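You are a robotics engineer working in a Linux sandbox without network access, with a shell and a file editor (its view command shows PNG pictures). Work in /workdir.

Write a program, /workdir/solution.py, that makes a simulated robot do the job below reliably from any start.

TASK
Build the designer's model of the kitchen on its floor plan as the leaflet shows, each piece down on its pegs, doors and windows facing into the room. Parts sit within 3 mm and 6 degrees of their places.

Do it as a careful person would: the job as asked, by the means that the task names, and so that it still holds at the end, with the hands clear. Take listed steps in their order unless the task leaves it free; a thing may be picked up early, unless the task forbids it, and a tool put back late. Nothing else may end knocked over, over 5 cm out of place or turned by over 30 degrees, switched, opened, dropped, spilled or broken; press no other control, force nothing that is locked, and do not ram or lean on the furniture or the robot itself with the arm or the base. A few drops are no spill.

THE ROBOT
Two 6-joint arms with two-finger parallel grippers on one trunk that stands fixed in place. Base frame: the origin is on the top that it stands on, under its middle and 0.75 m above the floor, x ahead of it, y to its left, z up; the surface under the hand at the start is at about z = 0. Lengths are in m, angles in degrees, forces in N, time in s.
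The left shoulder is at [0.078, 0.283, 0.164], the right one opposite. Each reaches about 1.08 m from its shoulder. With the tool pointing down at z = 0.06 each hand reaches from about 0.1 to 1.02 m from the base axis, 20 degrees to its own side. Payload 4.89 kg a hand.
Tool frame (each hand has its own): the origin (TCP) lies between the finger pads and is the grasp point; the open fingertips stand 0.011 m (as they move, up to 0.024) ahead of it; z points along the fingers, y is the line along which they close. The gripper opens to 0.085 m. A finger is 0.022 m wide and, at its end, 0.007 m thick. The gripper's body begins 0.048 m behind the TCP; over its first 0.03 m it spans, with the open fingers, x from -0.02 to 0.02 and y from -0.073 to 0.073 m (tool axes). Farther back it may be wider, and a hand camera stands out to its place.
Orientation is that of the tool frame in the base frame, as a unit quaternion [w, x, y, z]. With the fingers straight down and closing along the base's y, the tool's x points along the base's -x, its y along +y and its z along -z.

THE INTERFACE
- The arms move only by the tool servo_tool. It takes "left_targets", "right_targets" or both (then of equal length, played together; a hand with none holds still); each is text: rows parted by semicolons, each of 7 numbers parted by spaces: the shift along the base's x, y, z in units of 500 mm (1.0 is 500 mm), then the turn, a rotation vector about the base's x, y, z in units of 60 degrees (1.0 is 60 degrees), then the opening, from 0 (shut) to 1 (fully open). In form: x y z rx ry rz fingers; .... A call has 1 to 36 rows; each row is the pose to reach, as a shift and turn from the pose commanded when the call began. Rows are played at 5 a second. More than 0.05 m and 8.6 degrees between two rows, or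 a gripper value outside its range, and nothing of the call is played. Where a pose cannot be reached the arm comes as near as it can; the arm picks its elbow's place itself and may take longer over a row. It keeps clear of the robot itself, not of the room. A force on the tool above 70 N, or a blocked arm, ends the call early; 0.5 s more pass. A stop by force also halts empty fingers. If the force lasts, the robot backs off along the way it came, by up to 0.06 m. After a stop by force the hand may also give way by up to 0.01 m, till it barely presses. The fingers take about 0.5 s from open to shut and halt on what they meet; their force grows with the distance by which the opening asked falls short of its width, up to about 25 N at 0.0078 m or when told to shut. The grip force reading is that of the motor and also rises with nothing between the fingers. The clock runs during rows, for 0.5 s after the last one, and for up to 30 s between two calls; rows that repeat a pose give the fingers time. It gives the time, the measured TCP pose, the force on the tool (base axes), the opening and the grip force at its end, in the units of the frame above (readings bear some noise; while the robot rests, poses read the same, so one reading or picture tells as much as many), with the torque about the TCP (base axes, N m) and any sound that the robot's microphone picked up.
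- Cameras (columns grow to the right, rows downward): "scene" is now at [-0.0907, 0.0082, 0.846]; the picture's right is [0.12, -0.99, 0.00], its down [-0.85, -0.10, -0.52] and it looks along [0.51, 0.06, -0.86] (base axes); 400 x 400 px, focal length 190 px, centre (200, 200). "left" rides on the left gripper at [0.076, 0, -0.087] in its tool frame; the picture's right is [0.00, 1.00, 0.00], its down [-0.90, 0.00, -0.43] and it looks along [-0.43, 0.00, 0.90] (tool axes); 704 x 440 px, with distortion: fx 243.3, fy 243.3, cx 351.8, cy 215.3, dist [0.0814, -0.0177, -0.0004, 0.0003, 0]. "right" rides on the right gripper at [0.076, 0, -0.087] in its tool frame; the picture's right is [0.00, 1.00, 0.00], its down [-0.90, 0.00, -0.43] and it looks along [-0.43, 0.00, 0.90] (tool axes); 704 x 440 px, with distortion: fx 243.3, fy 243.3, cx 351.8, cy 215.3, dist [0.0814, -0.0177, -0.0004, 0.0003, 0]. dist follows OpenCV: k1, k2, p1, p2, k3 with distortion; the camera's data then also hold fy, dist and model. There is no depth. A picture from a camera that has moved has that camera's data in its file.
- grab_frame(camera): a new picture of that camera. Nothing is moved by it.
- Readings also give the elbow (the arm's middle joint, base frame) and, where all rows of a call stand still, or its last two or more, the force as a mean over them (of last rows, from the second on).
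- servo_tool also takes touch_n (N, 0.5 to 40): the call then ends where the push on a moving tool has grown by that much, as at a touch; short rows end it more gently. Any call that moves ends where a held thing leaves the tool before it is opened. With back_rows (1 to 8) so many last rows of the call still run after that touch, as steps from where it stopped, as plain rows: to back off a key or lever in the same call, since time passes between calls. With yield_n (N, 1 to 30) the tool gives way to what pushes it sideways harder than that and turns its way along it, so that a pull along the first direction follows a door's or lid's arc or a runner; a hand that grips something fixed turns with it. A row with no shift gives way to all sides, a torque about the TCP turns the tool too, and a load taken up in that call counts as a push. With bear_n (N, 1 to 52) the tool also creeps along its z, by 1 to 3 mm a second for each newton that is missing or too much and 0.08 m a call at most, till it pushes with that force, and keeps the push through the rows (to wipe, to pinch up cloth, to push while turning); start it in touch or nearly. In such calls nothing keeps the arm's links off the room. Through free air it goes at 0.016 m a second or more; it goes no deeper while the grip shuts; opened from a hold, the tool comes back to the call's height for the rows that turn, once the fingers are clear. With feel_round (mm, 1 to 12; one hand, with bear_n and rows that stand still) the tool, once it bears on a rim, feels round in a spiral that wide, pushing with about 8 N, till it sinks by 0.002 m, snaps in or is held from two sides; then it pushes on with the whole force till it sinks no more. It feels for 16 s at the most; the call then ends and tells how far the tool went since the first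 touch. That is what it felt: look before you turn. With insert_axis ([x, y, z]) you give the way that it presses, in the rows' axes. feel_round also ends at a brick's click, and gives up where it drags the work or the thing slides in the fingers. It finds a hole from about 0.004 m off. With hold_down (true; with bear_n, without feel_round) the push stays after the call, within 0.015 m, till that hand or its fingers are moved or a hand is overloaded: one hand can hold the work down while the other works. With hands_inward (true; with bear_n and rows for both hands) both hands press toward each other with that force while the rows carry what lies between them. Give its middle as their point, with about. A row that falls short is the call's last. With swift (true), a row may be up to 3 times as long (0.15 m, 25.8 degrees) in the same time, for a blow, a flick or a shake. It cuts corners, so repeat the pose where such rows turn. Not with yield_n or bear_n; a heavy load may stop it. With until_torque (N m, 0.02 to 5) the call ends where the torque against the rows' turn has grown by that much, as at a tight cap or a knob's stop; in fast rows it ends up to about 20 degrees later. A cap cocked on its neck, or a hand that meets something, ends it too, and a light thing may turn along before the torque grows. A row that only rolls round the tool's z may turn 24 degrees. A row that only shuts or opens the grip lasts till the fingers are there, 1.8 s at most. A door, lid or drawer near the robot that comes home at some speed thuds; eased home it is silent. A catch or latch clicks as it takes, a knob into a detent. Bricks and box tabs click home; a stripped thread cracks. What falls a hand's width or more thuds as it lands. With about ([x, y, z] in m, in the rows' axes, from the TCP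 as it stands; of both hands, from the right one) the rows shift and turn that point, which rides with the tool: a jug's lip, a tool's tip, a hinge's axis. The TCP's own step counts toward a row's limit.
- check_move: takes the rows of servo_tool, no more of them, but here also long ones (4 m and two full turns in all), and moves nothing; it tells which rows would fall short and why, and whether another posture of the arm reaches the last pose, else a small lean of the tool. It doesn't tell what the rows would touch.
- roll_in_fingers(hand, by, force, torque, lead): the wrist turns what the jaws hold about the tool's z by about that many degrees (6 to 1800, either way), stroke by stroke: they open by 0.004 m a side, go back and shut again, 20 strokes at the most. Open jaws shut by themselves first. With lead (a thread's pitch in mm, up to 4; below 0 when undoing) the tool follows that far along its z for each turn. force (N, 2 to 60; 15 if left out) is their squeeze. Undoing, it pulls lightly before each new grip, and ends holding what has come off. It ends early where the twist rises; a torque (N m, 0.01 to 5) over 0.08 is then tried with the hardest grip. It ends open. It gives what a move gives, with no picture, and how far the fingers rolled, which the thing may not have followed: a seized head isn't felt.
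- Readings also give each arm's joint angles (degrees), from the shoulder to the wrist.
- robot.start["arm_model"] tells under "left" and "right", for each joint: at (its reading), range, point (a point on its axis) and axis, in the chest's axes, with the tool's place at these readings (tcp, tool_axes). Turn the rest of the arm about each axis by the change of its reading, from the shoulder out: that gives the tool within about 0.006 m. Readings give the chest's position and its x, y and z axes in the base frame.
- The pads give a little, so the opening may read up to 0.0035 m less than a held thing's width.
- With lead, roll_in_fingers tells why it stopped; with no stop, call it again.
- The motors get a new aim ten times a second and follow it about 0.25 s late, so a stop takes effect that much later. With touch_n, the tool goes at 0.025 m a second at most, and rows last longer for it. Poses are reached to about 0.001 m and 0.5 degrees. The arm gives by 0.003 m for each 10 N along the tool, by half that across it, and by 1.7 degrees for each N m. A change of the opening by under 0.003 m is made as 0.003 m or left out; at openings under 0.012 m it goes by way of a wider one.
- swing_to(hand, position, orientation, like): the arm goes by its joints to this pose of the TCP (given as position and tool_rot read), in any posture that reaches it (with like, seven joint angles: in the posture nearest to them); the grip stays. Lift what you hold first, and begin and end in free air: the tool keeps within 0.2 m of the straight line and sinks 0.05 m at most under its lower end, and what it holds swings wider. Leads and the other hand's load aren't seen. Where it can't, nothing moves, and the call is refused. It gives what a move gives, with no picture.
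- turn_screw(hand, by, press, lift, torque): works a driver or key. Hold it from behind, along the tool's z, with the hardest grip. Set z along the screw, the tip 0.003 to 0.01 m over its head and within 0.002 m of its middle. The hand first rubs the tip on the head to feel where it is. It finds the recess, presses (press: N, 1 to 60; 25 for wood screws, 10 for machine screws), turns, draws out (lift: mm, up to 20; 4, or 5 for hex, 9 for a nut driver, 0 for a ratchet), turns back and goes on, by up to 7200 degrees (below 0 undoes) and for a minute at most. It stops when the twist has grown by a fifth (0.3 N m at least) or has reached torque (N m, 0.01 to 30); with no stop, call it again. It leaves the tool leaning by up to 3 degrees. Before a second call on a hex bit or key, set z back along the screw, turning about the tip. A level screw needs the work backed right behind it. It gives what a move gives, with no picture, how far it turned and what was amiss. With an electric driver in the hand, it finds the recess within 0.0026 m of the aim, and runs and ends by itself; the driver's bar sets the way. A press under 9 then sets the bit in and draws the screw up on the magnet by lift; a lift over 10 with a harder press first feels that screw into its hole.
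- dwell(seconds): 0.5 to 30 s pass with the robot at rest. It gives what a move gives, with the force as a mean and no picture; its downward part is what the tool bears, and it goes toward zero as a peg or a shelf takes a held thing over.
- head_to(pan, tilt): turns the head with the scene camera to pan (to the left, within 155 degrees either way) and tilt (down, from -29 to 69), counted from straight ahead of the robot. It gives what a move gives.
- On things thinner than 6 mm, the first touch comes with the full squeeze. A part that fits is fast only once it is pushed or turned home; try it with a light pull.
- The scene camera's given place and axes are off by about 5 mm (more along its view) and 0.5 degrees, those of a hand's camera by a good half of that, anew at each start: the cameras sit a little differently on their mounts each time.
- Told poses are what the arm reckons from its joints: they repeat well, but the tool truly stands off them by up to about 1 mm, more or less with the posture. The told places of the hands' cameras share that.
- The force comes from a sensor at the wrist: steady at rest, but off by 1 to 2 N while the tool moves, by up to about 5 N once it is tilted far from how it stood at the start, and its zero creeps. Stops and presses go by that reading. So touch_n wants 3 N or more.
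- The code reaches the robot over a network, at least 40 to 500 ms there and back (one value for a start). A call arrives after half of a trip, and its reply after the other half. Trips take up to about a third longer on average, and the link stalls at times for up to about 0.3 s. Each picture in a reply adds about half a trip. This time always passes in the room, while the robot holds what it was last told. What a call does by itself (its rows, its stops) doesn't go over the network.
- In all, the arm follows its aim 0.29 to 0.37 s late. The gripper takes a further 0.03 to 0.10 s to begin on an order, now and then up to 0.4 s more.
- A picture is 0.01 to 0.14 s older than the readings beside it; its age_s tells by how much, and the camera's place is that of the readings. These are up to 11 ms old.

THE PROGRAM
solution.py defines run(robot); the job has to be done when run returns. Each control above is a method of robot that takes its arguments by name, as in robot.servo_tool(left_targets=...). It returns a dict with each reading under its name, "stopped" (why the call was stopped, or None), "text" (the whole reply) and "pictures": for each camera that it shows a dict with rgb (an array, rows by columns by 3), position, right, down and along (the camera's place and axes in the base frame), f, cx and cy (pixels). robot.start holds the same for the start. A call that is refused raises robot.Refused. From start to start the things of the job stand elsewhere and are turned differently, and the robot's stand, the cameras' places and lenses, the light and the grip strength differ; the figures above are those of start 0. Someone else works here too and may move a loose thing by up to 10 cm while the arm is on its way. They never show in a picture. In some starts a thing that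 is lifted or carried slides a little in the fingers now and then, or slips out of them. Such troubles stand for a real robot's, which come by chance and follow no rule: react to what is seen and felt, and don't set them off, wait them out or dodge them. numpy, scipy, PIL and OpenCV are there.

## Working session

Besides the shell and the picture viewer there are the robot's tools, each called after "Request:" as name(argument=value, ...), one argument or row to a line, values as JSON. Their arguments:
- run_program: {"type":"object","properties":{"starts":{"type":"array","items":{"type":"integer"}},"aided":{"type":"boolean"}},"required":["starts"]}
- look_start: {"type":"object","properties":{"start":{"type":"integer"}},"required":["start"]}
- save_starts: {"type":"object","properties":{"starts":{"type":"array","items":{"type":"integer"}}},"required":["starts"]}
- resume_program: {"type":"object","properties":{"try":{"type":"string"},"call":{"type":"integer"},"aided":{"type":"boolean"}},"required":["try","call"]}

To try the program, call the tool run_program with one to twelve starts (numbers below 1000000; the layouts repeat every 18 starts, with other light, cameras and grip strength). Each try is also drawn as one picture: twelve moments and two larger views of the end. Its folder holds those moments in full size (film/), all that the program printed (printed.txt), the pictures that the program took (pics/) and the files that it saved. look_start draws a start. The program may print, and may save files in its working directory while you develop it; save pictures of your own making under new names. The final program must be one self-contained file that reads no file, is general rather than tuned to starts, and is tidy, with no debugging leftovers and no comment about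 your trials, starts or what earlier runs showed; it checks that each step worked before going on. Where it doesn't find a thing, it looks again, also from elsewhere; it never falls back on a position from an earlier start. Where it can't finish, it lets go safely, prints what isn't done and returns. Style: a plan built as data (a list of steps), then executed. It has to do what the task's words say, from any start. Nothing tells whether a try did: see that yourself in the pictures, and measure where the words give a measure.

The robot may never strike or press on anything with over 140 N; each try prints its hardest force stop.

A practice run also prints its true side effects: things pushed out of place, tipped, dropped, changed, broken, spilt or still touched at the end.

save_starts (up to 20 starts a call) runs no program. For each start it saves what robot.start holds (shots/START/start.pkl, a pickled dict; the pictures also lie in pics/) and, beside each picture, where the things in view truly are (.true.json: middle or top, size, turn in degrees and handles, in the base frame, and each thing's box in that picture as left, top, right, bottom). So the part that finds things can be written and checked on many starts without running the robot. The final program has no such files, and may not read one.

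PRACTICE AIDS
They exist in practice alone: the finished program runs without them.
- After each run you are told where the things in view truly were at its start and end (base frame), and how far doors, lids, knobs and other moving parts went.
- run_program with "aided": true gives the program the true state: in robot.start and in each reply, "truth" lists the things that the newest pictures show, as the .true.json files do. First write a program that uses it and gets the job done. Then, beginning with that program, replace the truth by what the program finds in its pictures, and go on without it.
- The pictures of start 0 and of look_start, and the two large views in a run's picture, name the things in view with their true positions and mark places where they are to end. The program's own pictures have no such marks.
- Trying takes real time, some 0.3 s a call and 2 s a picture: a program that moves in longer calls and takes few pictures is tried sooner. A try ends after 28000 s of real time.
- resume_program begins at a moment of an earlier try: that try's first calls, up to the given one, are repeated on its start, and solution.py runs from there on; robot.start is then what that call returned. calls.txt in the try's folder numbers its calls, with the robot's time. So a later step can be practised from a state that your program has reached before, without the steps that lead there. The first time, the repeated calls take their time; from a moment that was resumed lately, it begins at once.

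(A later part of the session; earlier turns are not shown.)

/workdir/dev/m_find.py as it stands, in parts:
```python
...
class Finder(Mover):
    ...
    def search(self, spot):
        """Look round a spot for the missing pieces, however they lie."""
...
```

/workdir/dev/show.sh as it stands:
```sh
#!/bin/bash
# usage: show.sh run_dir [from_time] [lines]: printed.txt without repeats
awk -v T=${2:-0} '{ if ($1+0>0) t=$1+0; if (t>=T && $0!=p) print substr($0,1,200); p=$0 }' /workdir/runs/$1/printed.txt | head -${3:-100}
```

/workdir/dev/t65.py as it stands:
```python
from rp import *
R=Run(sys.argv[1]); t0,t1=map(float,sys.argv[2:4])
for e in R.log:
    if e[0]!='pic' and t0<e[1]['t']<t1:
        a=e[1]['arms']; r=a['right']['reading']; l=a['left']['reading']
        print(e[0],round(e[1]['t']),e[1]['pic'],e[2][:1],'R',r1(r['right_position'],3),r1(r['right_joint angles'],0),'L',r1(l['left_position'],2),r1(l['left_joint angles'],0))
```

View /workdir/o.png

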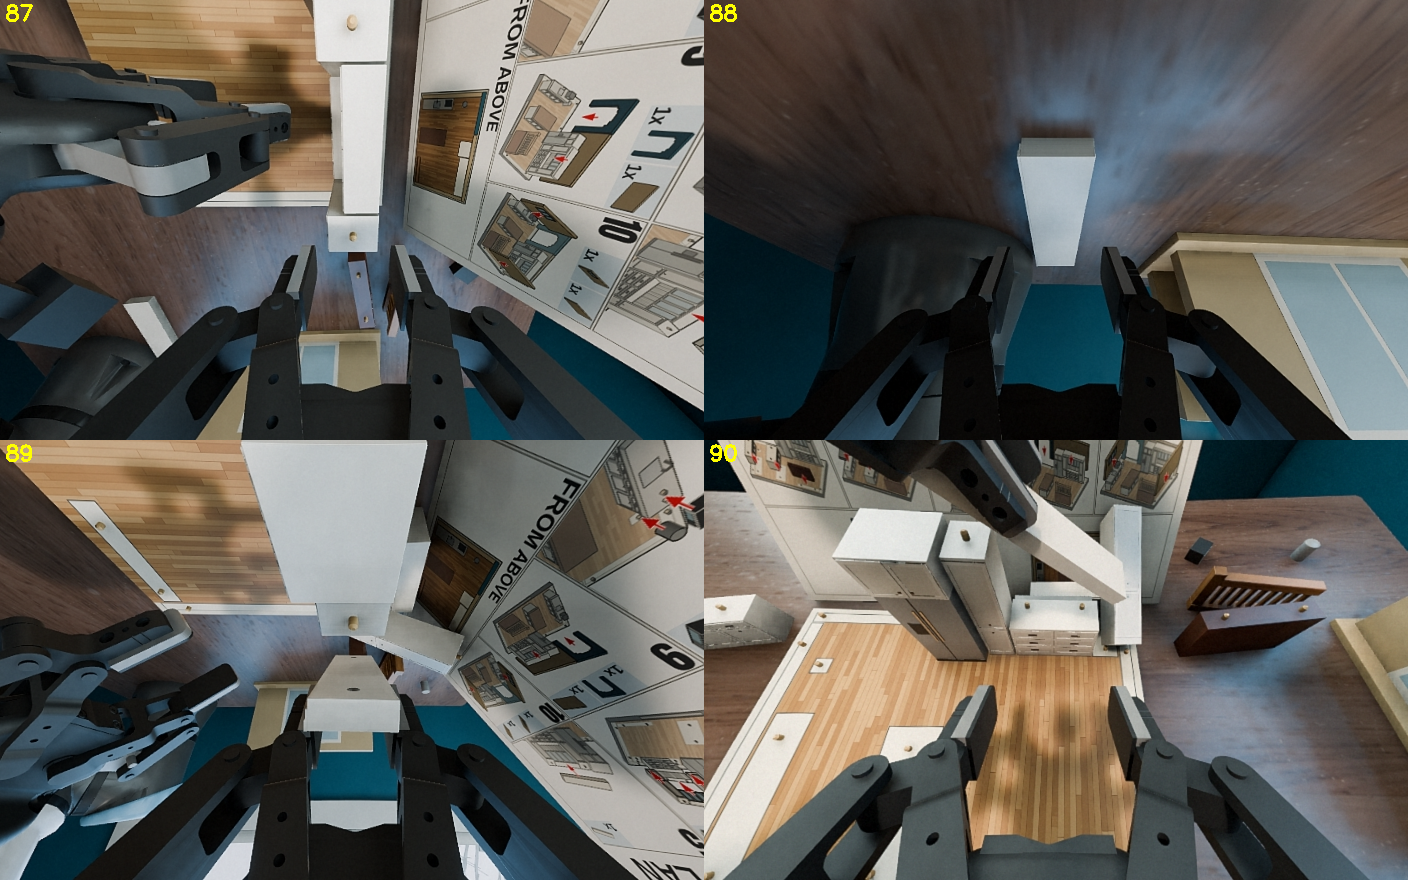

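```bash
cd /workdir && for s in 0 1 6 12; do echo == $s; dev/show.sh 018_start$s 0 900 | grep -v "^ *[0-9]* detect" | cut -c1-200 | awk '/PICK arch/{p=1} p' | head -$((s<2?22:30)); done
```

```text
== 0
 1561 PICK arch left [0.29,0.48,0.08] w12 o28 contact [-0.0,0.0,126.0] lean 0 merit 1.00
 1584   over 0.93 true-est None
 1610   sight* 0.92 0.89 0.98/0.96/269 at [-1.3,-1.9,16.8][-0.2,0.3,0.0] slid [0.6,0.3,-0.5][0.3,-0.3,-0.1] sd0.4 true None
 1615   sight* 0.89 0.88 0.94/0.89/281 at [0.8,-0.1,8.4][-0.2,-0.3,-0.0] slid [0.8,0.1,-0.3][0.3,-0.3,-0.1] sd0.4 true None
 1626   push True [0.3,0.9,-0.6] -0.4 [0.2,0.9,-0.4] 0.7 [0.4,0.9,0.1] 0.5 [0.2,-0.5,4.1] 1.6
 1626   sight* 0.89 0.89 0.92/0.87/278 at [0.0,0.7,0.3][-0.0,0.1,-0.0] slid [0.9,0.3,-0.3][0.2,-0.4,-0.1] sd0.4 true None
 1632   stands arch True 1.00/1.00/96 [1.4,0.0,0.9][-0.1,-0.6,-0.0] looks 0 true None
 1632 PICK hutch wall left [0.29,0.53,0.08] w12 o28 contact [-55.0,0.0,136.0] lean 0 merit -1.05
 1671   over 0.90 true-est [-0.3,0.0,0.0] -0
 1692 STOPPED stopped in row 10 (left hand): the force on the tool passed its limit at 86 N (the readings are from after the stop); th
At the hutch wall: the left arm was stopped in row 10 (left hand): the force on the tool passed its limit at 86 N (the readings are from after the stop); the commanded pose is now the measured one.
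 1701 STOPPED stopped in row 8 (left hand): the force on the tool passed its limit at 70 N (the readings are from after the stop); the
At the hutch wall: the left arm was stopped in row 8 (left hand): the force on the tool passed its limit at 70 N (the readings are from after the stop); the commanded pose is now the measured one.
 1708 STOPPED stopped in row 9 (left hand): the force on the tool passed its limit at 90 N (the readings are from after the stop); the
At the hutch wall: the left arm was stopped in row 9 (left hand): the force on the tool passed its limit at 90 N (the readings are from after the stop); the commanded pose is now the measured one.
 1716 STOPPED stopped in row 9 (left hand): the force on the tool passed its limit at 86 N (the readings are from after the stop); the
At the hutch wall: the left arm was stopped in row 9 (left hand): the force on the tool passed its limit at 86 N (the readings are from after the stop); the commanded pose is now the measured one.
 1725 STOPPED stopped in row 9 (left hand): the force on the tool passed its limit at 90 N (the readings are from after the stop); the
At the hutch wall: the left arm was stopped in row 9 (left hand): the force on the tool passed its limit at 90 N (the readings are from after the stop); the commanded pose is now the measured one.
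 1733 STOPPED stopped in row 7 (left hand): the force on the tool passed its limit at 70 N (the readings are from after the stop); the
At the hutch wall: the left arm was stopped in row 7 (left hand): the force on the tool passed its limit at 70 N (the readings are from after the stop); the commanded pose is now the measured one.
 1740 STOPPED stopped in row 9 (left hand): the force on the tool passed its limit at 91 N (the readings are from after the stop); the
== 1
 2311 PICK arch left [0.33,0.45,0.08] w12 o28 contact [-0.0,0.0,126.0] lean 0 merit 1.00
 2330   over 0.96 true-est None
 2357   sight* 0.90 0.90 0.97/0.95/285 at [0.1,0.1,15.9][0.1,0.0,-0.2] slid [-0.2,0.4,0.2][-0.0,0.0,-0.2] sd0.4 true None
 2362   sight* 0.91 0.89 0.95/0.90/279 at [0.1,0.0,7.8][0.1,0.0,-0.2] slid [-0.3,0.3,0.4][0.0,-0.0,-0.2] sd0.4 true None
 2374   push True [-0.3,0.3,1.2] 0.5 [0.0,0.2,0.8] 0.0 [-0.1,0.6,1.2] -0.1 [0.0,-0.3,3.8] 1.4
 2374   sight* 0.91 0.89 0.96/0.93/277 at [-0.2,0.3,0.3][0.1,0.0,0.3] slid [-0.3,0.0,0.2][-0.1,-0.0,-0.1] sd0.4 true None
 2380   stands arch True 1.00/1.00/96 [0.5,-0.0,0.0][-0.1,-0.4,0.2] looks 0 true None
 2380 PICK hutch wall left [0.33,0.5,0.08] w12 o28 contact [55.0,0.0,136.0] lean 0 merit -1.05
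 2419   over 0.85 true-est [-0.2,0.3,0.0] 180
At the hutch wall: the left arm fell short.
 2457   sight* 0.76 0.71 0.38/0.39/196 SLID 0.88/0.80/163 at [27.5,9.1,24.4][-0.0,-8.4,-0.2] slid [1.7,-0.0,-1.8][0.0,8.2,-0.0] sd0.7 true [1.8,-9.0,9.2] 180
 2466 STOPPED stopped in row 4 (left hand): the force on the tool changed by as much as was asked; the commanded pose now lies on the 
 2486   sight* 0.83 0.63 0.35/0.38/253 SLID 0.65/0.70/273 at [27.3,7.9,24.9][-0.2,-7.2,-0.1] slid [0.6,0.1,0.4][0.2,15.5,-0.2] sd0.5 true [0.2,-18.6,17.2] -180
 2494   sight* 0.89 0.75 0.34/0.43/250 SLID 0.81/0.86/303 at [17.7,2.1,20.4][0.5,-7.8,0.4] slid [0.5,0.1,1.6][-0.0,22.8,-0.0] sd0.5 true [0.3,-27.6,21.6] 180
 2505   push False [-0.3,1.8,14.9] 6.1
 2506   sight* 0.88 0.72 0.37/0.45/262 SLID 0.86/0.91/297 at [18.1,-0.2,20.1][-0.2,-7.8,-0.1] slid [0.9,0.2,2.3][0.3,31.2,-0.1] sd0.4 true [-1.2,-39.1,26.9] -180
 2517   push False [-0.8,2.5,15.2] 5.5
 2519   sight* 0.84 0.69 0.32/0.39/263 SLID 0.64/0.75/290 at [18.6,0.8,19.3][-0.3,-7.1,0.1] slid [0.5,0.1,3.2][0.8,38.5,-0.1] sd0.5 true [-2.5,-51.5,30.6] -180
 2529   push False [-1.0,4.5,16.0] 5.1
 2531   sight* 0.91 0.71 0.40/0.42/309 SLID 0.72/0.79/271 at [15.5,-0.9,19.3][0.4,-7.3,-0.1] slid [1.7,0.7,3.8][0.6,45.9,-0.1] sd0.5 true [-2.9,-62.7,33.1] 179
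At the hutch wall: the left arm fell short.
 2567   sight* 0.80 0.55 0.62/0.55/166 SLID 0.85/0.88/163 at [8.9,10.1,18.2][0.2,-1.1,0.0] slid [4.4,0.3,0.9][0.1,47.2,-0.1] sd1.0 true [-2.0,-67.4,24.5] 180
== 6
 1490 PICK arch left [0.38,0.42,0.08] w12 o28 contact [-0.0,0.0,126.0] lean 0 merit 1.00
 1506   over 0.94 true-est None
 1531   sight* 0.94 0.93 0.98/0.97/281 at [0.5,0.4,16.0][-0.1,-0.3,0.0] slid [0.1,0.1,0.3][0.1,0.0,0.0] sd0.4 true None
 1534   sight* 0.92 0.93 0.98/0.97/279 at [-0.5,-0.5,8.0][-0.2,0.2,-0.0] slid [-0.2,-0.3,0.1][0.1,-0.0,0.0] sd0.4 true None
 1544   push True [0.5,-0.2,0.1] 0.3 [0.3,-0.4,0.0] -0.2 [0.3,-0.2,0.0] -0.2 [0.3,0.5,3.2] 1.6
 1544   sight* 0.92 0.92 0.97/0.97/277 at [-0.4,-0.3,0.2][-0.2,0.1,0.0] slid [-0.2,-0.1,0.2][0.2,0.1,0.0] sd0.4 true None
 1548   stands arch True 1.00/1.00/96 [0.6,0.0,0.1][-0.0,-0.5,0.1] looks 0 true None
 1548 PICK hutch wall left [0.38,0.47,0.08] w12 o28 contact [55.0,0.0,136.0] lean 0 merit -1.05
 1587   over 0.89 true-est [-0.4,0.1,0.0] -0
 1610   sight* 0.87 0.88 0.96/0.86/187 at [8.8,9.5,15.6][-0.1,-0.0,-0.1] slid [0.3,-0.2,-0.8][0.1,-0.3,0.0] sd0.6 true [0.2,0.0,-0.0] -0
 1615   sight* 0.93 0.90 0.96/0.97/208 at [0.2,-1.0,8.3][-0.1,-0.0,-0.1] slid [-0.4,-0.0,-0.3][0.1,-0.2,-0.0] sd0.6 true [0.1,-0.3,0.5] -0
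 1624   push True [0.1,-0.6,1.3] 0.2 [0.4,-0.2,0.1] -0.0 [0.5,-0.3,0.2] -0.0 [0.2,1.0,3.2] 1.3
 1624   sight* 0.93 0.90 0.99/0.98/207 at [0.1,0.2,-0.3][-0.3,0.0,0.2] slid [0.1,0.1,-0.8][0.1,-0.5,-0.1] sd0.8 true [-0.5,0.0,-0.3] 0
 1629   stands hutch wall True 1.00/1.00/120 [-0.9,0.1,-1.4][-0.1,0.1,0.1] looks 0 true [0.0,-0.4,-0.0] -179
 1629 PICK patio door wall right [0.39,-0.46,0.07] w12 o28 contact [0.0,0.0,110.0] lean 0 merit 1.00
 1651   over 0.97 true-est None
 1692   sight* 0.87 0.88 0.59/0.70/273 SLID 1.00/1.00/277 at [9.7,-9.8,12.8][0.3,-0.1,0.2] slid [-0.1,-1.9,-3.1][0.1,0.3,-0.2] sd0.4 true None
 1697   sight* 0.83 0.87 0.95/0.97/259 at [0.4,-0.7,7.7][-0.1,-0.0,0.2] slid [-0.2,-1.8,-4.6][0.2,0.2,-0.0] sd0.5 true None
 1704   push False [0.2,0.1,0.2] 0.2 [-0.5,0.0,1.7] 0.7 [-1.8,-0.1,4.5] 1.8
 1706   sight* 0.90 0.87 0.95/0.97/259 at [0.7,-0.4,9.3][-0.2,-0.0,0.1] slid [-0.1,-1.5,-5.0][0.1,0.4,-0.0] sd0.5 true None
 1716   push True [-0.5,0.2,0.1] -0.2 [-0.1,-0.3,1.1] 0.4 [-0.2,-0.4,0.2] -0.4 [-1.2,0.1,2.2] 0.9
 1716   sight* 0.93 0.84 0.93/0.96/254 at [1.6,-0.0,0.1][-0.0,-0.3,-0.3] slid [-0.3,-1.6,-5.2][0.2,0.2,-0.0] sd0.4 true None
 1720   stands patio door wall True 0.99/0.99/148 [0.1,1.5,0.8][1.4,0.1,-0.2] looks 0 true None
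 1720 PICK window wall right [0.39,-0.51,0.06] w12 o28 contact [0.0,0.0,95.0] lean 0 merit 1.00
 1749   over 0.83 true-est None
 1788   sight* 0.89 0.87 0.99/0.96/226 at [-9.0,-9.4,14.7][-0.3,0.2,-0.4] slid [-0.0,-1.2,-1.0][0.1,0.3,-0.0] sd0.2 true None
 1792   sight* 0.89 0.97 0.98/0.91/243 at [-0.4,0.5,7.8][0.3,0.3,0.1] slid [-0.1,-1.1,-0.9][0.2,0.3,0.1] sd0.2 true None
 1802   push True [0.2,0.0,0.5] -0.2 [0.1,0.2,0.2] 0.3 [0.3,0.3,0.0] -0.4 [-0.1,0.1,0.3] 0.6
 1802   sight* 0.91 0.92 0.98/0.91/173 at [0.3,0.3,-1.0][-0.0,-0.5,-0.3] slid [0.1,-0.9,-1.3][0.2,0.0,0.0] sd0.5 true None
 1806   stands window wall True 1.00/1.00/144 [0.0,-0.3,-1.6][-0.3,-0.0,-0.1] looks 0 true None
== 12
 1378 PICK arch left [0.34,0.45,0.08] w12 o28 contact [-0.0,0.0,126.0] lean 0 merit 1.00
 1397   over 0.89 true-est None
 1421   sight* 0.93 0.90 0.89/0.89/282 at [1.2,0.3,16.4][-0.1,0.0,0.1] slid [-0.5,-0.1,-0.1][-0.0,-0.1,-0.3] sd0.4 true None
 1424   sight* 0.92 0.90 0.88/0.88/278 at [-0.3,1.1,7.9][0.3,0.1,0.1] slid [-0.3,0.1,-0.3][0.0,-0.2,-0.2] sd0.4 true None
 1433   push True [0.4,0.3,0.6] 0.1 [0.1,0.0,0.7] 0.1 [0.0,0.0,0.6] -0.1 [0.5,0.5,3.0] 1.3
 1433   sight* 0.92 0.89 0.86/0.85/276 at [-0.3,0.8,0.3][0.4,0.0,0.1] slid [-0.3,0.1,0.0][-0.1,-0.1,-0.2] sd0.5 true None
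 1438   stands arch True 0.99/0.99/97 [0.8,0.1,0.5][-0.0,-0.6,0.0] looks 0 true None
 1438 PICK hutch wall left [0.34,0.5,0.08] w12 o28 contact [55.0,0.0,136.0] lean 0 merit -1.05
 1474   over 0.74 true-est [-0.5,-0.7,0.0] -0
 1479 STOPPED stopped in row 6 (left hand): the held thing left the tool; the commanded pose is now the measured one
At the hutch wall: the hutch wall has left the fingers.
 1491 PICK hutch wall left [0.34,0.5,0.08] w12 o28 contact [55.0,0.0,136.0] lean 0 merit -1.05
 1526   over 0.84 true-est [0.2,0.3,1.3] -0
 1550   sight* 0.84 0.87 0.97/0.93/223 at [8.6,9.5,16.9][-0.2,-0.4,-0.1] slid [0.9,0.0,0.5][-0.1,0.3,-0.0] sd0.6 true [0.1,0.1,1.0] -0
 1554   sight* 0.89 0.85 0.87/0.86/219 at [1.0,-0.8,7.9][-0.3,-0.1,-0.1] slid [0.2,0.2,0.8][0.0,0.2,-0.1] sd0.7 true [-0.4,0.4,1.1] -0
 1563   push True [0.4,-0.1,1.0] 0.3 [0.6,-0.1,0.2] 0.0 [0.2,-0.5,0.1] 0.3 [0.7,0.1,2.9] 1.1
 1563   sight* 0.87 0.91 0.93/0.89/215 at [0.0,0.6,-0.4][0.1,0.1,0.2] slid [0.4,0.3,0.9][-0.1,0.2,0.1] sd0.9 true [-0.2,0.5,1.0] 0
 1567   stands hutch wall True 1.00/1.00/114 [-0.8,-0.0,-1.3][-0.0,0.2,-0.0] looks 0 true [-0.1,0.9,-0.0] -180
 1580 face patio door wall True looks 1
 1580 PICK patio door wall right [0.38,-0.38,0.07] w12 o28 contact [0.0,0.0,110.0] lean 0 merit 1.00
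 1595   over 0.92 true-est None
 1632   sight* 0.78 0.85 0.67/0.72/312 at [9.1,-7.8,15.9][0.3,0.1,-0.3] slid [-0.7,0.1,-0.8][0.1,0.2,-0.2] sd0.5 true None
 1639 STOPPED stopped in row 4 (right hand): the force on the tool changed by as much as was asked; the commanded pose now lies on the
 1661   sight* 0.78 0.82 0.59/0.66/114 SLID 0.77/0.81/121 at [9.3,-12.3,9.6][-2.5,0.3,0.2] slid [0.5,1.7,-8.7][-2.7,0.0,0.1] sd1.0 true None
 1667   sight* 0.79 0.79 0.93/0.94/118 at [-1.6,0.4,4.5][0.1,0.5,-0.3] slid [0.1,1.3,-10.7][-3.2,0.3,0.0] sd0.8 true None
 1676   push True [2.0,0.0,0.9] -0.4 [1.9,0.6,0.2] -0.1 [2.6,0.4,2.1] 0.1 [0.4,-0.8,11.3] 3.7
 1676   sight* 0.79 0.82 0.85/0.88/124 at [-1.2,1.4,2.5][0.5,0.4,-0.4] slid [0.5,1.5,-11.1][-2.9,0.4,-0.2] sd0.8 true None
 1681   stands patio door wall True 1.00/1.00/142 [-0.0,-0.2,-0.5][-0.1,0.0,-0.0] looks 0 true None
 1681 PICK window wall right [0.37,-0.43,0.06] w12 o28 contact [0.0,0.0,95.0] lean 0 merit 1.00
 1708   over 0.69 true-est None
```

```bash
cd /workdir && cat dev/m_grip.py
```

```text
# ----------------------------------------------------------------------------
# Grips
# ----------------------------------------------------------------------------

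WIDEST_GRIP = 0.0795
DEPTHS = np.array([0.5, 1.7, 2.8, 4, 5.4, 6.5, 8, 10, 12.5, 15, 18, 21, 25, 30]) * MM
LEANS = (0, 12, -12, 22, -22, 33, -33, 45, -45, 57, -57)
PAD = np.array([(x, 0, -back) for x in range(-10, 11, 2) for back in range(1, 37, 2)]) * MM
# How far the open pads stand off the piece, how far the fingers keep from other things, and the cost of that.
SPACINGS = ((8 * MM, 6 * MM, 0.0), (5 * MM, 4 * MM, 0.15), (3 * MM, 2.5 * MM, 0.4))
LEAST_GAP, MOST_LEAN = 1.5 * MM, 61


@dataclass(eq=False)
class Grip:
    """A way to hold a piece, in the piece's frame."""
    tool: np.ndarray
    width: float
    contact: np.ndarray      # the middle of the area that the pads touch
    spread: float            # that area's mean radius

    def merit(self, kind, frames):
        """How good the grip is for a piece that is taken and put down in these poses."""
        leans = np.degrees(np.arccos(np.clip([-frame[2, :3] @ self.tool[:3, 2] for frame in frames], -1, 1)))
        lever = max(np.linalg.norm(frame[:2, :3] @ (self.contact - kind.middle)) for frame in frames)
        strain = 8 * kind.half.prod() * lever / self.spread / 0.003
        merit = min(self.spread, 10 * MM) / (10 * MM) - strain - lever / 0.08 - ((leans / 30) ** 2).sum() / 8
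        return merit if leans.max() < MOST_LEAN else -np.inf


@functools.lru_cache(maxsize=None)
def grips_for(kind, up):
    """The grips across a piece that rests with this axis of its own pointing up."""
    up, grips = np.array(up, float), []
    lows, highs = kind.blocks.middles - kind.blocks.halves, kind.blocks.middles + kind.blocks.halves
    for closing in (*np.eye(3), *-np.eye(3)):
        if closing @ up or 2 * abs(closing @ kind.half) > WIDEST_GRIP:
            continue
        side, axis = np.cross(closing, up), np.abs(closing).argmax()
        reach, height = abs(side @ kind.half), 2 * abs(up @ kind.half)
        offsets = [0] if kind.round and up[2] else np.arange(-(reach // 0.005), reach // 0.005 + 1) * 0.005
        for lean, offset, depth in itertools.product(LEANS, offsets, DEPTHS):
            if depth + 11 * MM * abs(np.sin(np.radians(lean))) > height - LEAST_GAP:
                continue
            along = turn(lean * closing) @ -up
            tips = pose(kind.middle + (height / 2 - depth) * up + offset * side,
                        np.column_stack([np.cross(closing, along), closing, along]))
            points = apply(tips, PAD)
            over = np.delete((points[:, None] > lows) & (points[:, None] < highs), axis, axis=2).all(2)
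            if not over.any():
                continue
            low, high = lows[over.any(0), axis].min(), highs[over.any(0), axis].max()
            touched = points[(over & (lows[:, axis] < low + MM)).any(1) & (over & (highs[:, axis] > high - MM)).any(1)]
            if len(touched) >= 15:
                tips[axis, 3] = (low + high) / 2
                grips.append(Grip(tips @ pose(-fingertip_reach(high - low) * Z), high - low, touched.mean(0),
                                  np.sqrt(touched.var(0).sum())))
    return grips


def corner_grips(kind):
    """Grips on two opposite edges of a small piece that stands: just good enough to move it to a better place."""
    width, depth, height = kind.size
    blade = Kind(kind.name, (np.hypot(width, depth), 10, height), ())
    diagonals = [flat_pose(0, 0, 0, np.degrees(np.arctan2(side * depth, width))) for side in (1, -1)]
    return [Grip(diagonal @ grip.tool, grip.width, apply(diagonal, grip.contact), grip.spread)
            for diagonal in diagonals for grip in grips_for(blade, tuple(Z)) if grip.width > 11 * MM]


@dataclass(eq=False)
class Transfer:
    """How a piece gets to a goal: the arm, its grip and openings, and where the other arm waits."""
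    arm: Arm
    grip: Grip
    turn: np.ndarray         # which of the piece's equal poses the grip counts from
    goal: np.ndarray
    opening: float
    release: float
    park: np.ndarray

    def tool_at(self, piece):
        return piece.pose @ self.turn @ self.grip.tool


def hand_fits(tool, widths, things):
    """Whether the hand has room at a pose with its fingers at these widths, and on the way straight up."""
    return (all(hand_at(tool, width).gap(things, LEAST_GAP) >= LEAST_GAP for width in widths)
            and all(hand_at(shifted(tool, rise * Z), max(widths)).gap(things, LEAST_GAP) >= LEAST_GAP
                    for rise in np.arange(0.015, 0.15, 0.015)))


def transfers(piece, grips, goals, arms, may_park, things, focus, shunned):
    """The ways to move a piece to one of the goals, which differ only in place and yaw; the best first.

    Of equal ways, that one comes first which ends with the hand's camera nearest to the focus.
    """
    kind, goals, options = piece.kind, np.array(goals), []
    turns = [flat_pose(0, 0, 0, yaw) for yaw in (range(0, 180, 30) if kind.round and piece.up[2] else (0,))]
    around = {margin: things.widened(margin - LEAST_GAP) + BOUNDS for _, margin, _ in SPACINGS}
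    for grip in grips:
        offsets = np.linalg.norm((goals @ grip.tool @ np.r_[CAMERA_AT, 1])[:, :2] - focus[:2], axis=1)
        merit = grip.merit(kind, (piece.pose, goals[0])) - 0.1 * offsets.min()
        for index, arm, (standoff, margin, cost) in itertools.product(range(len(turns)), arms, SPACINGS):
            if merit > -2 and grip.width + 2 * standoff <= FULL_OPENING + MM:
                options.append((merit - cost - 0.3 * (arm.shoulder[1] * piece.middle[1] < 0), grip, index, arm,
                                min(grip.width + 2 * standoff, FULL_OPENING), margin, tuple(np.argsort(offsets)[:24])))

    @functools.lru_cache(maxsize=None)
    def roomy_goals(grip, release, choices):
        if hand_at(grip.tool, grip.width)[2:].gap(kind.solid, 2 * MM) < 2 * MM:
            return []
        return [k for k in choices if hand_fits(goals[k] @ grip.tool, (grip.width, release), around[SPACINGS[-1][1]])]

    def works(arm, grip, frame, park):
        tool, laden = frame @ grip.tool, Room(arm, things, park, kind.solid.at(inv(grip.tool)), grip.width)
        return (laden.reaches(tool) and laden.reaches(shifted(tool, 0.035 * Z))
                and Room(arm, things, park).reaches(shifted(tool, 0.055 * Z)))

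    @functools.lru_cache(maxsize=None)
    def parks_at_start(arm, grip, index):
        return [(number, park) for number, park in enumerate(arm.other.parks) if works(arm, grip, piece.pose @ turns[index], park)]

    for _, grip, index, arm, opening, margin, choices in sorted(options, key=lambda option: -option[0]):
        tool, release = piece.pose @ turns[index] @ grip.tool, min(opening, grip.width + 8 * MM)
        if (arm.posture(tool) is None
                or any(arm is former and np.allclose(tool, spoilt, atol=0.02) for former, spoilt in shunned)
                or not (hand_fits(tool, (grip.width, opening), around[margin]) and roomy_goals(grip, release, choices))):
            continue
        for k, (number, park) in itertools.product(roomy_goals(grip, release, choices), parks_at_start(arm, grip, index)):
            if works(arm, grip, goals[k], park) and may_park(arm, number):
                yield Transfer(arm, grip, turns[index], goals[k], opening, release, park)
                break


def tips_toward_upright(piece):
    """The attitudes that one tip of the hand can give a lying piece, those nearest to upright first."""
    def tippable(up, new_up):
        return not up @ new_up and 2 * abs(np.cross(up, new_up) @ piece.kind.half) <= WIDEST_GRIP

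    ups = [up for up in (Z, X, -X, Y, -Y) if tippable(piece.up, up)]
    ups.sort(key=lambda up: (not up[2], not tippable(up, Z), abs(up @ piece.kind.half)))
    return [turn(90 * np.cross(up, Z)) for up in ups]
```

```bash
cd /workdir && cat > dev/t79.py <<'EOF'
import re,sys,glob,ast
for d in sorted(sum((glob.glob(f'/workdir/runs/{p}*') for p in sys.argv[1:]),[])):
    cur=None; n=0; out=[]
    for l in open(d+'/printed.txt'):
        if 'PICK' in l: cur=re.sub(r'\[[^\]]*\] w',' w',l.strip(),1)[:100]; n+=1; shown=False
        m=re.search(r'slid (\[[^\]]*\])(\[[^\]]*\])',l)
        if m and not shown:
            a,b=map(ast.literal_eval,m.groups())
            if max(map(abs,a))>2.2 or max(map(abs,b))>2: out.append((cur,l.split()[0],a,b)); shown=True
        if ('left the fingers' in l or "show in the hand" in l) and not shown: out.append((cur,l.strip()[-30:])); shown=True
    print('==',d.split('/')[-1],n,'picks')
    for o in out[:6]: print('  ',*o)
EOF
python dev/t79.py 013 014 015 016 017 018; python dev/t65.py 018_start0 1630 1712 | cut -c1-200;  awk '$2>1668 && $2<1702' runs/018_start0/calls.txt | tr '\n' ';'
```

```text
== 013_start0 0 picks
== 014_start0 9 picks
== 014_start10 8 picks
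== 015_start4 0 picks
== 016_start4 0 picks
== 017_start0 14 picks
   541 PICK beadboard niche right  w18 o34 contact [-0.0,0.0,14.0] lean 0 merit 0.94 588 [-0.7, -0.1, 2.3] [-0.3, -0.0, 0.1]
   756 PICK china cupboard right  w22 o38 contact [-0.0,0.0,32.0] lean 0 merit 1.00 818 [0.3, -0.5, -2.7] [-0.1, 0.3, 0.0]
   1141 PICK sink unit left  w32 o48 contact [0.0,0.0,26.0] lean 0 merit 1.00 1192 [-0.4, -1.0, 6.9] [-0.1, -0.0, 0.3]
   1227 PICK balustrade right  w12 o28 contact [-0.0,0.0,47.0] lean 0 merit 0.69 lustrade has left the fingers.
   1303 PICK balustrade right  w52 o68 contact [2.0,3.0,26.0] lean 33 merit -0.22 lustrade has left the fingers.
== 017_start1 19 picks
   599 PICK crown molding right  w33 o49 contact [22.0,0.0,9.0] lean 33 merit -0.15 634 [1.9, 0.4, 3.5] [0.1, 2.8, 0.0]
   970 PICK balustrade right  w12 o28 contact [-0.0,0.0,47.0] lean 0 merit 0.69 1058 [-0.6, 0.1, 2.4] [0.0, -0.1, -0.3]
   1202 PICK pedal bin right  w16 o32 contact [0.0,-0.0,15.0] lean 0 merit 0.57 1251 [-0.3, -2.6, -1.3] [6.1, -0.0, -0.0]
   1390 PICK hutch wall left  w12 o28 contact [55.0,0.0,125.0] lean 0 merit -0.33 1452 [3.1, 0.2, -0.8] [0.2, 0.0, 0.1]
   1532 PICK patio door wall right  w12 o28 contact [0.0,0.0,110.0] lean 0 merit 1.00 1604 [-0.4, 3.1, 0.3] [-0.6, 0.0, -0.5]
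   1784 PICK window wall right  w12 o28 contact [0.0,0.0,95.0] lean 0 merit 1.00 1871 [-0.1, -1.8, 0.8] [9.3, -0.0, -0.3]
== 017_start11 23 picks
== 017_start12 8 picks
   366 PICK pantry right  w33 o49 contact [-0.0,0.0,112.0] lean 0 merit 0.94 421 [-2.3, 0.2, -0.3] [-0.0, 0.3, -0.3]
   445 PICK china cupboard right  w22 o38 contact [0.0,0.0,32.0] lean 0 merit 1.00 488 [1.2, -0.2, 2.3] [-0.3, -0.6, -0.0]
   545 PICK crown molding right  w33 o49 contact [-1.0,0.0,9.0] lean 22 merit 0.47 573 [4.8, 0.1, 1.1] [0.0, -1.8, -0.3]
== 017_start2 108 picks
== 017_start5 3 picks
== 018_start0 19 picks
   522 PICK pantry right  w33 o49 contact [-0.0,0.0,112.0] lean 0 merit 0.94 576 [-0.2, 0.2, -2.7] [0.1, -0.2, 0.0]
   684 PICK pantry right  w33 o49 contact [-0.0,0.0,110.0] lean 0 merit 1.00 724 [0.7, -0.3, -3.7] [-0.1, -0.1, 0.1]
   746 PICK crown molding left  w33 o49 contact [2.0,0.0,8.0] lean 12 merit 0.60 806 [-0.1, -0.2, -5.6] [-0.0, -2.3, 0.3]
   1002 PICK sink unit left  w32 o48 contact [0.0,0.0,26.0] lean 0 merit 1.00 1063 [-0.0, -0.4, -4.6] [-0.0, 0.1, -0.1]
   1312 PICK pedal bin right  w16 o32 contact [-1.0,0.0,18.0] lean 22 merit 0.40 1383 [-0.1, -0.0, 6.5] [-0.0, -0.4, -0.0]
== 018_start1 26 picks
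   746 PICK crown molding right  w33 o49 contact [22.0,0.0,9.0] lean 33 merit -0.15 ding doesn't show in the hand.
   2380 PICK hutch wall left  w12 o28 contact [55.0,0.0,136.0] lean 0 merit -1.05 2457 [1.7, -0.0, -1.8] [0.0, 8.2, -0.0]
== 018_start12 23 picks
   730 PICK knee wall right  w20 o36 contact [-0.0,0.0,43.0] lean 0 merit 1.00 768 [-0.7, -0.5, -5.2] [0.1, -0.4, 0.2]
   992 PICK balustrade right  w12 o28 contact [-0.0,0.0,47.0] lean 0 merit 0.69 1042 [-1.1, 0.2, -2.4] [0.1, -1.5, -0.3]
   1438 PICK hutch wall left  w12 o28 contact [55.0,0.0,136.0] lean 0 merit -1.05 tch wall has left the fingers.
   1580 PICK patio door wall right  w12 o28 contact [0.0,0.0,110.0] lean 0 merit 1.00 1661 [0.5, 1.7, -8.7] [-2.7, 0.0, 0.1]
== 018_start3 21 picks
== 018_start6 21 picks
   1629 PICK patio door wall right  w12 o28 contact [0.0,0.0,110.0] lean 0 merit 1.00 1692 [-0.1, -1.9, -3.1] [0.1, 0.3, -0.2]
== 018_start7 5 picks
stands 1632 200 ['arch'] R [0.307, 0.086, 0.173] [59.0, 11.0, 0.0, 112.0, 137.0, 112.0, 135.0] L [0.47, 0.16, 0.2] [16.0, -0.0, 0.0, 112.0, 112.0, 90.0, 107.0]
mend 1632 200 [] R [0.307, 0.086, 0.173] [59.0, 11.0, 0.0, 112.0, 137.0, 112.0, 135.0] L [0.47, 0.16, 0.2] [16.0, -0.0, 0.0, 112.0, 112.0, 90.0, 107.0]
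face 1632 200 ['hutch wall'] R [0.307, 0.086, 0.173] [59.0, 11.0, 0.0, 112.0, 137.0, 112.0, 135.0] L [0.47, 0.16, 0.2] [16.0, -0.0, 0.0, 112.0, 112.0, 90.0, 107.0]
plan 1632 200 ['hutch wall'] R [0.307, 0.086, 0.173] [59.0, 11.0, 0.0, 112.0, 137.0, 112.0, 135.0] L [0.47, 0.16, 0.2] [16.0, -0.0, 0.0, 112.0, 112.0, 90.0, 107.0]
pick 1632 200 ['hutch wall'] R [0.307, 0.086, 0.173] [59.0, 11.0, 0.0, 112.0, 137.0, 112.0, 135.0] L [0.47, 0.16, 0.2] [16.0, -0.0, 0.0, 112.0, 112.0, 90.0, 107.0]
approach 1632 200 ['hutch wall'] R [0.307, 0.086, 0.173] [59.0, 11.0, 0.0, 112.0, 137.0, 112.0, 135.0] L [0.47, 0.16, 0.2] [16.0, -0.0, 0.0, 112.0, 112.0, 90.0, 107.0]
note 1669 201 [200] R [0.44, -0.42, 0.32] [-21.0, -19.0, 0.0, 110.0, 91.0, 90.0, -20.0] L [0.24, 0.52, 0.19] [-71.0, -53.0, 0.0, 141.0, 89.0, 90.0, 113.0]
lifted 1678 201 ['left'] R [0.44, -0.42, 0.32] [-21.0, -19.0, 0.0, 110.0, 91.0, 90.0, -20.0] L [0.24, 0.52, 0.18] [-72.0, -53.0, 0.0, 143.0, 90.0, 90.0, 113.0]
mend 1692 201 [] R [0.44, -0.42, 0.32] [-21.0, -19.0, 0.0, 110.0, 91.0, 90.0, -20.0] L [0.48, 0.03, 0.23] [29.0, 10.0, 0.0, 96.0, 106.0, 90.0, 120.0]
mend 1701 201 [] R [0.44, -0.42, 0.32] [-21.0, -19.0, 0.0, 110.0, 91.0, 90.0, -20.0] L [0.48, 0.03, 0.23] [30.0, 11.0, 0.0, 95.0, 106.0, 90.0, 121.0]
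mend 1708 201 [] R [0.44, -0.42, 0.32] [-21.0, -19.0, 0.0, 110.0, 91.0, 90.0, -20.0] L [0.48, 0.03, 0.24] [29.0, 10.0, 0.0, 96.0, 106.0, 90.0, 120.0]
736 1668.6 s servo_tool;737 1669.0 s grab_frame;738 1670.8 s servo_tool;739 1671.2 s check_move;740 1673.8 s servo_tool;741 1675.4 s servo_tool;742 1677.6 s servo_tool;743 1679.6 s servo_tool;744 1682.8 s servo_tool;745 1688.6 s servo_tool;746 1691.7 s servo_tool;747 1695.5 s servo_tool;748 1696.9 s servo_tool;749 1698.3 s servo_tool;750 1700.7 s servo_tool;/workdir/dev/t79.py:5: DeprecationWarning: 'count' is passed as positional argument
  if 'PICK' in l: cur=re.sub(r'\[[^\]]*\] w',' w',l.strip(),1)[:100]; n+=1; shown=False
```

View /workdir/runs/018_start0/film.png

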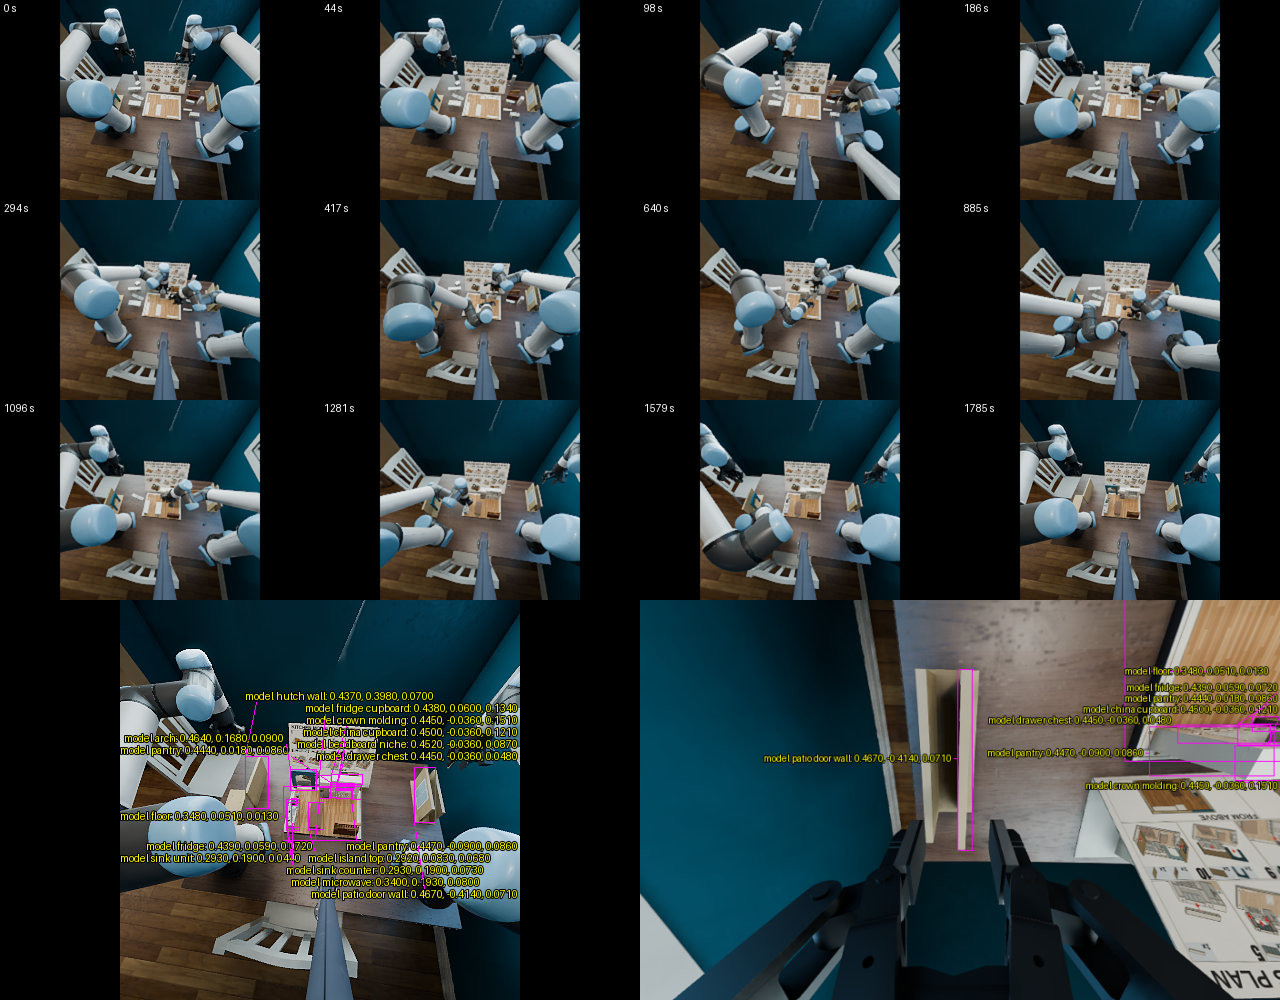

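```bash
cd /workdir && cat dev/m_face.py; dev/show.sh 018_start6 0 900 | grep -B2 -A7 "PICK beadboard" | cut -c1-170; python dev/t65.py 018_start6 280 380 | cut -c1-120
```

```text
# ----------------------------------------------------------------------------
# Telling a piece's sides apart by its doors, pegs and holes
# ----------------------------------------------------------------------------

FACE_CELL = 0.5 * MM
DARK, TAN = np.array([-1.0, 0, 0]), np.array([1.0, 0, -1])


def band_passed(image, shown):
    """What is left of a face's picture without its shading."""
    weight = shown.astype(np.float32)
    for _ in range(2):
        blurred, total = (cv2.GaussianBlur(layer.astype(np.float32), (0, 0), 6) for layer in (image * weight, weight))
        image = (image - blurred / np.maximum(total, 1e-3)) * weight
    return image


class Face:
    """One side of a kind of piece, with marks (x, y, width, height in mm about its middle) of a tint."""

    def __init__(self, kind, normal, marks=(), tint=DARK, lift=0.0):
        self.normal, self.tint = np.asarray(normal, float), tint
        up = Y if self.normal[2] else Z
        right = np.cross(up, self.normal)
        xs, ys = (np.arange(MM - abs(way @ kind.half), abs(way @ kind.half) - MM, FACE_CELL) for way in (right, up))
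        self.middle = kind.middle + self.normal * (kind.half + lift)
        self.points = self.middle + xs[:, None] * right + ys[:, None, None] * up
        self.inset = np.minimum(abs(right @ kind.half) - np.abs(xs), abs(up @ kind.half) - np.abs(ys)[:, None])
        self.pattern = np.zeros(self.inset.shape, np.float32)
        for x, y, width, height in np.multiply(marks, MM):
            cover_x, cover_y = (np.clip((size / 2 - np.abs(cells - at)) / FACE_CELL + 0.5, 0, min(1, size / FACE_CELL))
                                for cells, at, size in ((xs, x, width), (ys, y, height)))
            self.pattern = np.maximum(self.pattern, np.outer(cover_y, cover_x))

    def picture(self, frame, view, others):
        """The face as a view shows it, in log colours; which cells show; the cells to a pixel along each axis."""
        points = apply(frame, self.points)
        pixels = view.project(points)
        facing = unit(view.eye - points) @ frame[:3, :3] @ self.normal
        coarse = points[::4, ::4]
        hidden = others.grown(2.5 * MM).hide(view.eye, coarse.reshape(-1, 3)).reshape(coarse.shape[:2])
        shown = view.shows(pixels) & (facing > 0.15) & ~np.kron(hidden, np.ones((4, 4), bool))[:len(points), :points.shape[1]]
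        if not shown.any():
            return np.zeros(points.shape), shown, None
        steps = np.stack([np.median(np.gradient(pixels, axis=axis)[shown], axis=0) for axis in (0, 1)], axis=1)
        grain = np.linalg.norm(np.linalg.pinv(steps), axis=1)
        shown &= self.inset > FACE_CELL * 1.5 * grain.max()
        return np.log(np.maximum(view.colours(pixels), 0) + 20), shown, grain

    def evidence(self, frame, view, others):
        """Above zero if the view shows the marks on the face, below if it shows that they aren't there."""
        colours, shown, grain = self.picture(frame, view, others)
        if shown.sum() < 100:
            return 0.0
        seen = band_passed(ndimage.gaussian_filter(colours @ self.tint, 0.5 * grain), shown)
        expected = band_passed(ndimage.gaussian_filter(self.pattern, grain), shown)
        near = shown & ndimage.maximum_filter(np.abs(expected) > 0.3 * np.abs(expected).max(), 13)
        expected = (expected * near).astype(np.float32)
        agreement = cv2.matchTemplate(np.pad(seen, 3).astype(np.float32), expected, cv2.TM_CCORR).max()
        likeness = agreement / (np.linalg.norm(expected) * np.linalg.norm(seen[near]) + 1e-6)
        clearness = np.clip(np.linalg.norm(expected) / np.sqrt(grain.prod()) - 0.2, 0, 1.5)
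        return (likeness - 0.47) * clearness * min(1, near.sum() / grain.prod() / 150)


@functools.lru_cache(maxsize=None)
def marked_faces(kind):
    """A kind's underside with its holes, its top if it has pegs, and its front if it has one."""
    faces = [Face(kind, -Z, [(-x, y, 4.5, 4.5) for x, y in kind.holes])]
    if kind.pegs:
        faces.append(Face(kind, Z, [(x, y, 4, 4) for x, y in kind.pegs], TAN, PEG * MM / 2))
    if kind.front:
        faces.append(Face(kind, kind.front, [(x, y - kind.size[2] / 2, *size) for x, y, *size in kind.marks]))
    return faces


def lookalikes(piece):
    """The poses that a piece may have, given only the room that it takes."""
    kind = piece.kind
    turns = [np.eye(3)] if len(kind.free_turns) > 1 else [np.eye(3), turn(180 * Z)]
    if piece.tumbled:
        turns += [turn(180 * X) @ first for first in turns]
    return [piece.pose @ pose(kind.middle, axes) @ pose(-kind.middle) for axes in turns]


def telling_faces(piece):
    return marked_faces(piece.kind)[0 if piece.tumbled else -1:]


def face_piece(piece, views, others):
    """Give a piece the likeliest of its lookalike poses, and note whether the views leave a doubt."""
    kind, poses = piece.kind, lookalikes(piece)
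    scores = np.zeros(len(poses))
    for view in nearest_views(views, piece.middle, 8) if len(poses) > 1 else ():
        fits = [fit_pose(kind.outline, [view], frame, (MM, MM, MM, 0.1, 0.1, 0.5), (2, 1.5), others) for frame in poses]
        if max(fit.share for fit in fits) > FAINT_SHARE:
            scores += [sum(face.evidence(fit.pose, view, others) for face in telling_faces(piece))
                       + 2 * fit.share * (kind.lopsided and bool(kind.parts)) for fit in fits]
    piece.pose = poses[scores.argmax()]
    piece.faced = len(poses) == 1 or np.diff(np.sort(scores))[-1] > 0.4
  251   sight* 0.96 0.88 0.98/0.99/145 at [-0.1,0.3,-0.1][-0.0,0.1,0.1] slid [-0.0,-0.4,-0.4][-0.1,-0.1,-0.1] sd0.2 true [-0.5,0.1,-0.4] 0
  256   stands fridge True 0.96/0.96/112 [-0.2,0.5,-0.7][0.0,0.1,0.2] looks 0 true [0.3,0.0,-0.0] 1
  256 PICK beadboard niche right [0.36,-0.26,0.01] w18 o34 contact [-0.0,0.0,18.0] lean 0 merit 0.82
  274   over 0.89 true-est [-0.4,0.1,0.5] -180
  304   sight* 0.95 0.96 0.91/0.89/137 at [1.1,-0.1,16.3][0.2,-0.1,0.3] slid [0.3,0.1,-0.5][0.1,-0.1,0.0] sd0.3 true [-0.7,-0.7,0.6] -180
  308   sight* 0.91 0.97 0.94/0.93/122 at [-0.3,0.4,7.8][0.0,-0.3,-0.2] slid [-0.5,0.2,0.0][0.1,-0.2,0.0] sd0.3 true [0.1,-0.5,0.7] 180
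  317   push True [-0.1,-0.5,0.2] 0.2 [-0.4,-0.5,0.0] 0.2 [0.2,0.2,0.0] 0.0 [0.1,0.1,2.8] 1.4
  317   sight* 0.97 0.97 0.86/0.84/132 at [-0.1,-0.1,0.2][0.1,0.0,-0.2] slid [-0.3,0.1,-0.8][-0.0,-0.3,0.0] sd0.3 true [0.1,-0.5,0.3] 180
  322   stands beadboard niche True 1.00/1.00/68 [0.3,0.0,-0.6][0.0,-0.2,-0.1] looks 0 true [0.1,-0.2,0.5] 180
  339 face fridge cupboard True looks 1
lifted 281 41 ['right'] R [0.357, -0.264, 0.046] [4.0, -6.0, 0.0, 146.0, 140.0, 90.0, -76.0] L [0.44, 0.42, 0.32] [-21.0
watch 295 41 ['right'] R [0.464, -0.09, 0.12] [24.0, 11.0, 0.0, 113.0, 124.0, 90.0, 117.0] L [0.44, 0.42, 0.32] [-21.0, 
sight_load 304 41 ['right'] R [0.464, -0.09, 0.12] [24.0, 11.0, 0.0, 113.0, 124.0, 90.0, 117.0] L [0.33, -0.09, 0.09] [6
sight_load 308 43 ['right'] R [0.464, -0.09, 0.112] [24.0, 12.0, 0.0, 114.0, 125.0, 90.0, 117.0] L [0.33, -0.09, 0.09] [
push 310 45 ['right'] R [0.464, -0.09, 0.111] [24.0, 11.0, 0.0, 114.0, 126.0, 90.0, 117.0] L [0.33, -0.09, 0.09] [66.0, 
sight_load 317 45 ['right'] R [0.464, -0.09, 0.104] [24.0, 12.0, 0.0, 114.0, 127.0, 90.0, 117.0] L [0.33, -0.09, 0.09] [
stands 322 48 ['beadboard niche'] R [0.463, -0.09, 0.143] [24.0, 9.0, 0.0, 112.0, 120.0, 90.0, 117.0] L [0.33, -0.09, 0.
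mend 322 48 [] R [0.463, -0.09, 0.143] [24.0, 9.0, 0.0, 112.0, 120.0, 90.0, 117.0] L [0.33, -0.09, 0.09] [66.0, 30.0, 0.
face 322 48 ['fridge cupboard'] R [0.463, -0.09, 0.143] [24.0, 9.0, 0.0, 112.0, 120.0, 90.0, 117.0] L [0.33, -0.09, 0.09
note 339 49 [48] R [0.44, -0.42, 0.32] [-21.0, -19.0, 0.0, 110.0, 91.0, 90.0, -21.0] L [0.63, 0.39, 0.1] [-26.0, 17.0, 0
plan 339 49 ['fridge cupboard'] R [0.44, -0.42, 0.32] [-21.0, -19.0, 0.0, 110.0, 91.0, 90.0, -21.0] L [0.63, 0.39, 0.1] 
pick 339 49 ['fridge cupboard'] R [0.44, -0.42, 0.32] [-21.0, -19.0, 0.0, 110.0, 91.0, 90.0, -21.0] L [0.63, 0.39, 0.1] 
approach 339 49 ['fridge cupboard'] R [0.44, -0.42, 0.32] [-21.0, -19.0, 0.0, 110.0, 91.0, 90.0, -21.0] L [0.63, 0.39, 0
note 345 50 [49] R [0.44, -0.42, 0.32] [-21.0, -19.0, 0.0, 110.0, 91.0, 90.0, -21.0] L [0.65, 0.35, 0.21] [-6.0, 15.0, 0
note 348 51 [50] R [0.44, -0.42, 0.32] [-21.0, -19.0, 0.0, 110.0, 91.0, 90.0, -21.0] L [0.65, 0.35, 0.07] [-6.0, 24.0, 0
lifted 357 51 ['left'] R [0.44, -0.42, 0.32] [-21.0, -19.0, 0.0, 110.0, 91.0, 90.0, -21.0] L [0.65, 0.35, 0.04] [-6.0, 2
watch 368 51 ['left'] R [0.44, -0.42, 0.32] [-21.0, -19.0, 0.0, 110.0, 91.0, 90.0, -21.0] L [0.46, 0.01, 0.16] [33.0, 15
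sight_load 377 51 ['left'] R [0.393, -0.104, 0.133] [4.0, 3.0, 0.0, 156.0, 194.0, 49.0, 138.0] L [0.46, 0.01, 0.16] [33.
```

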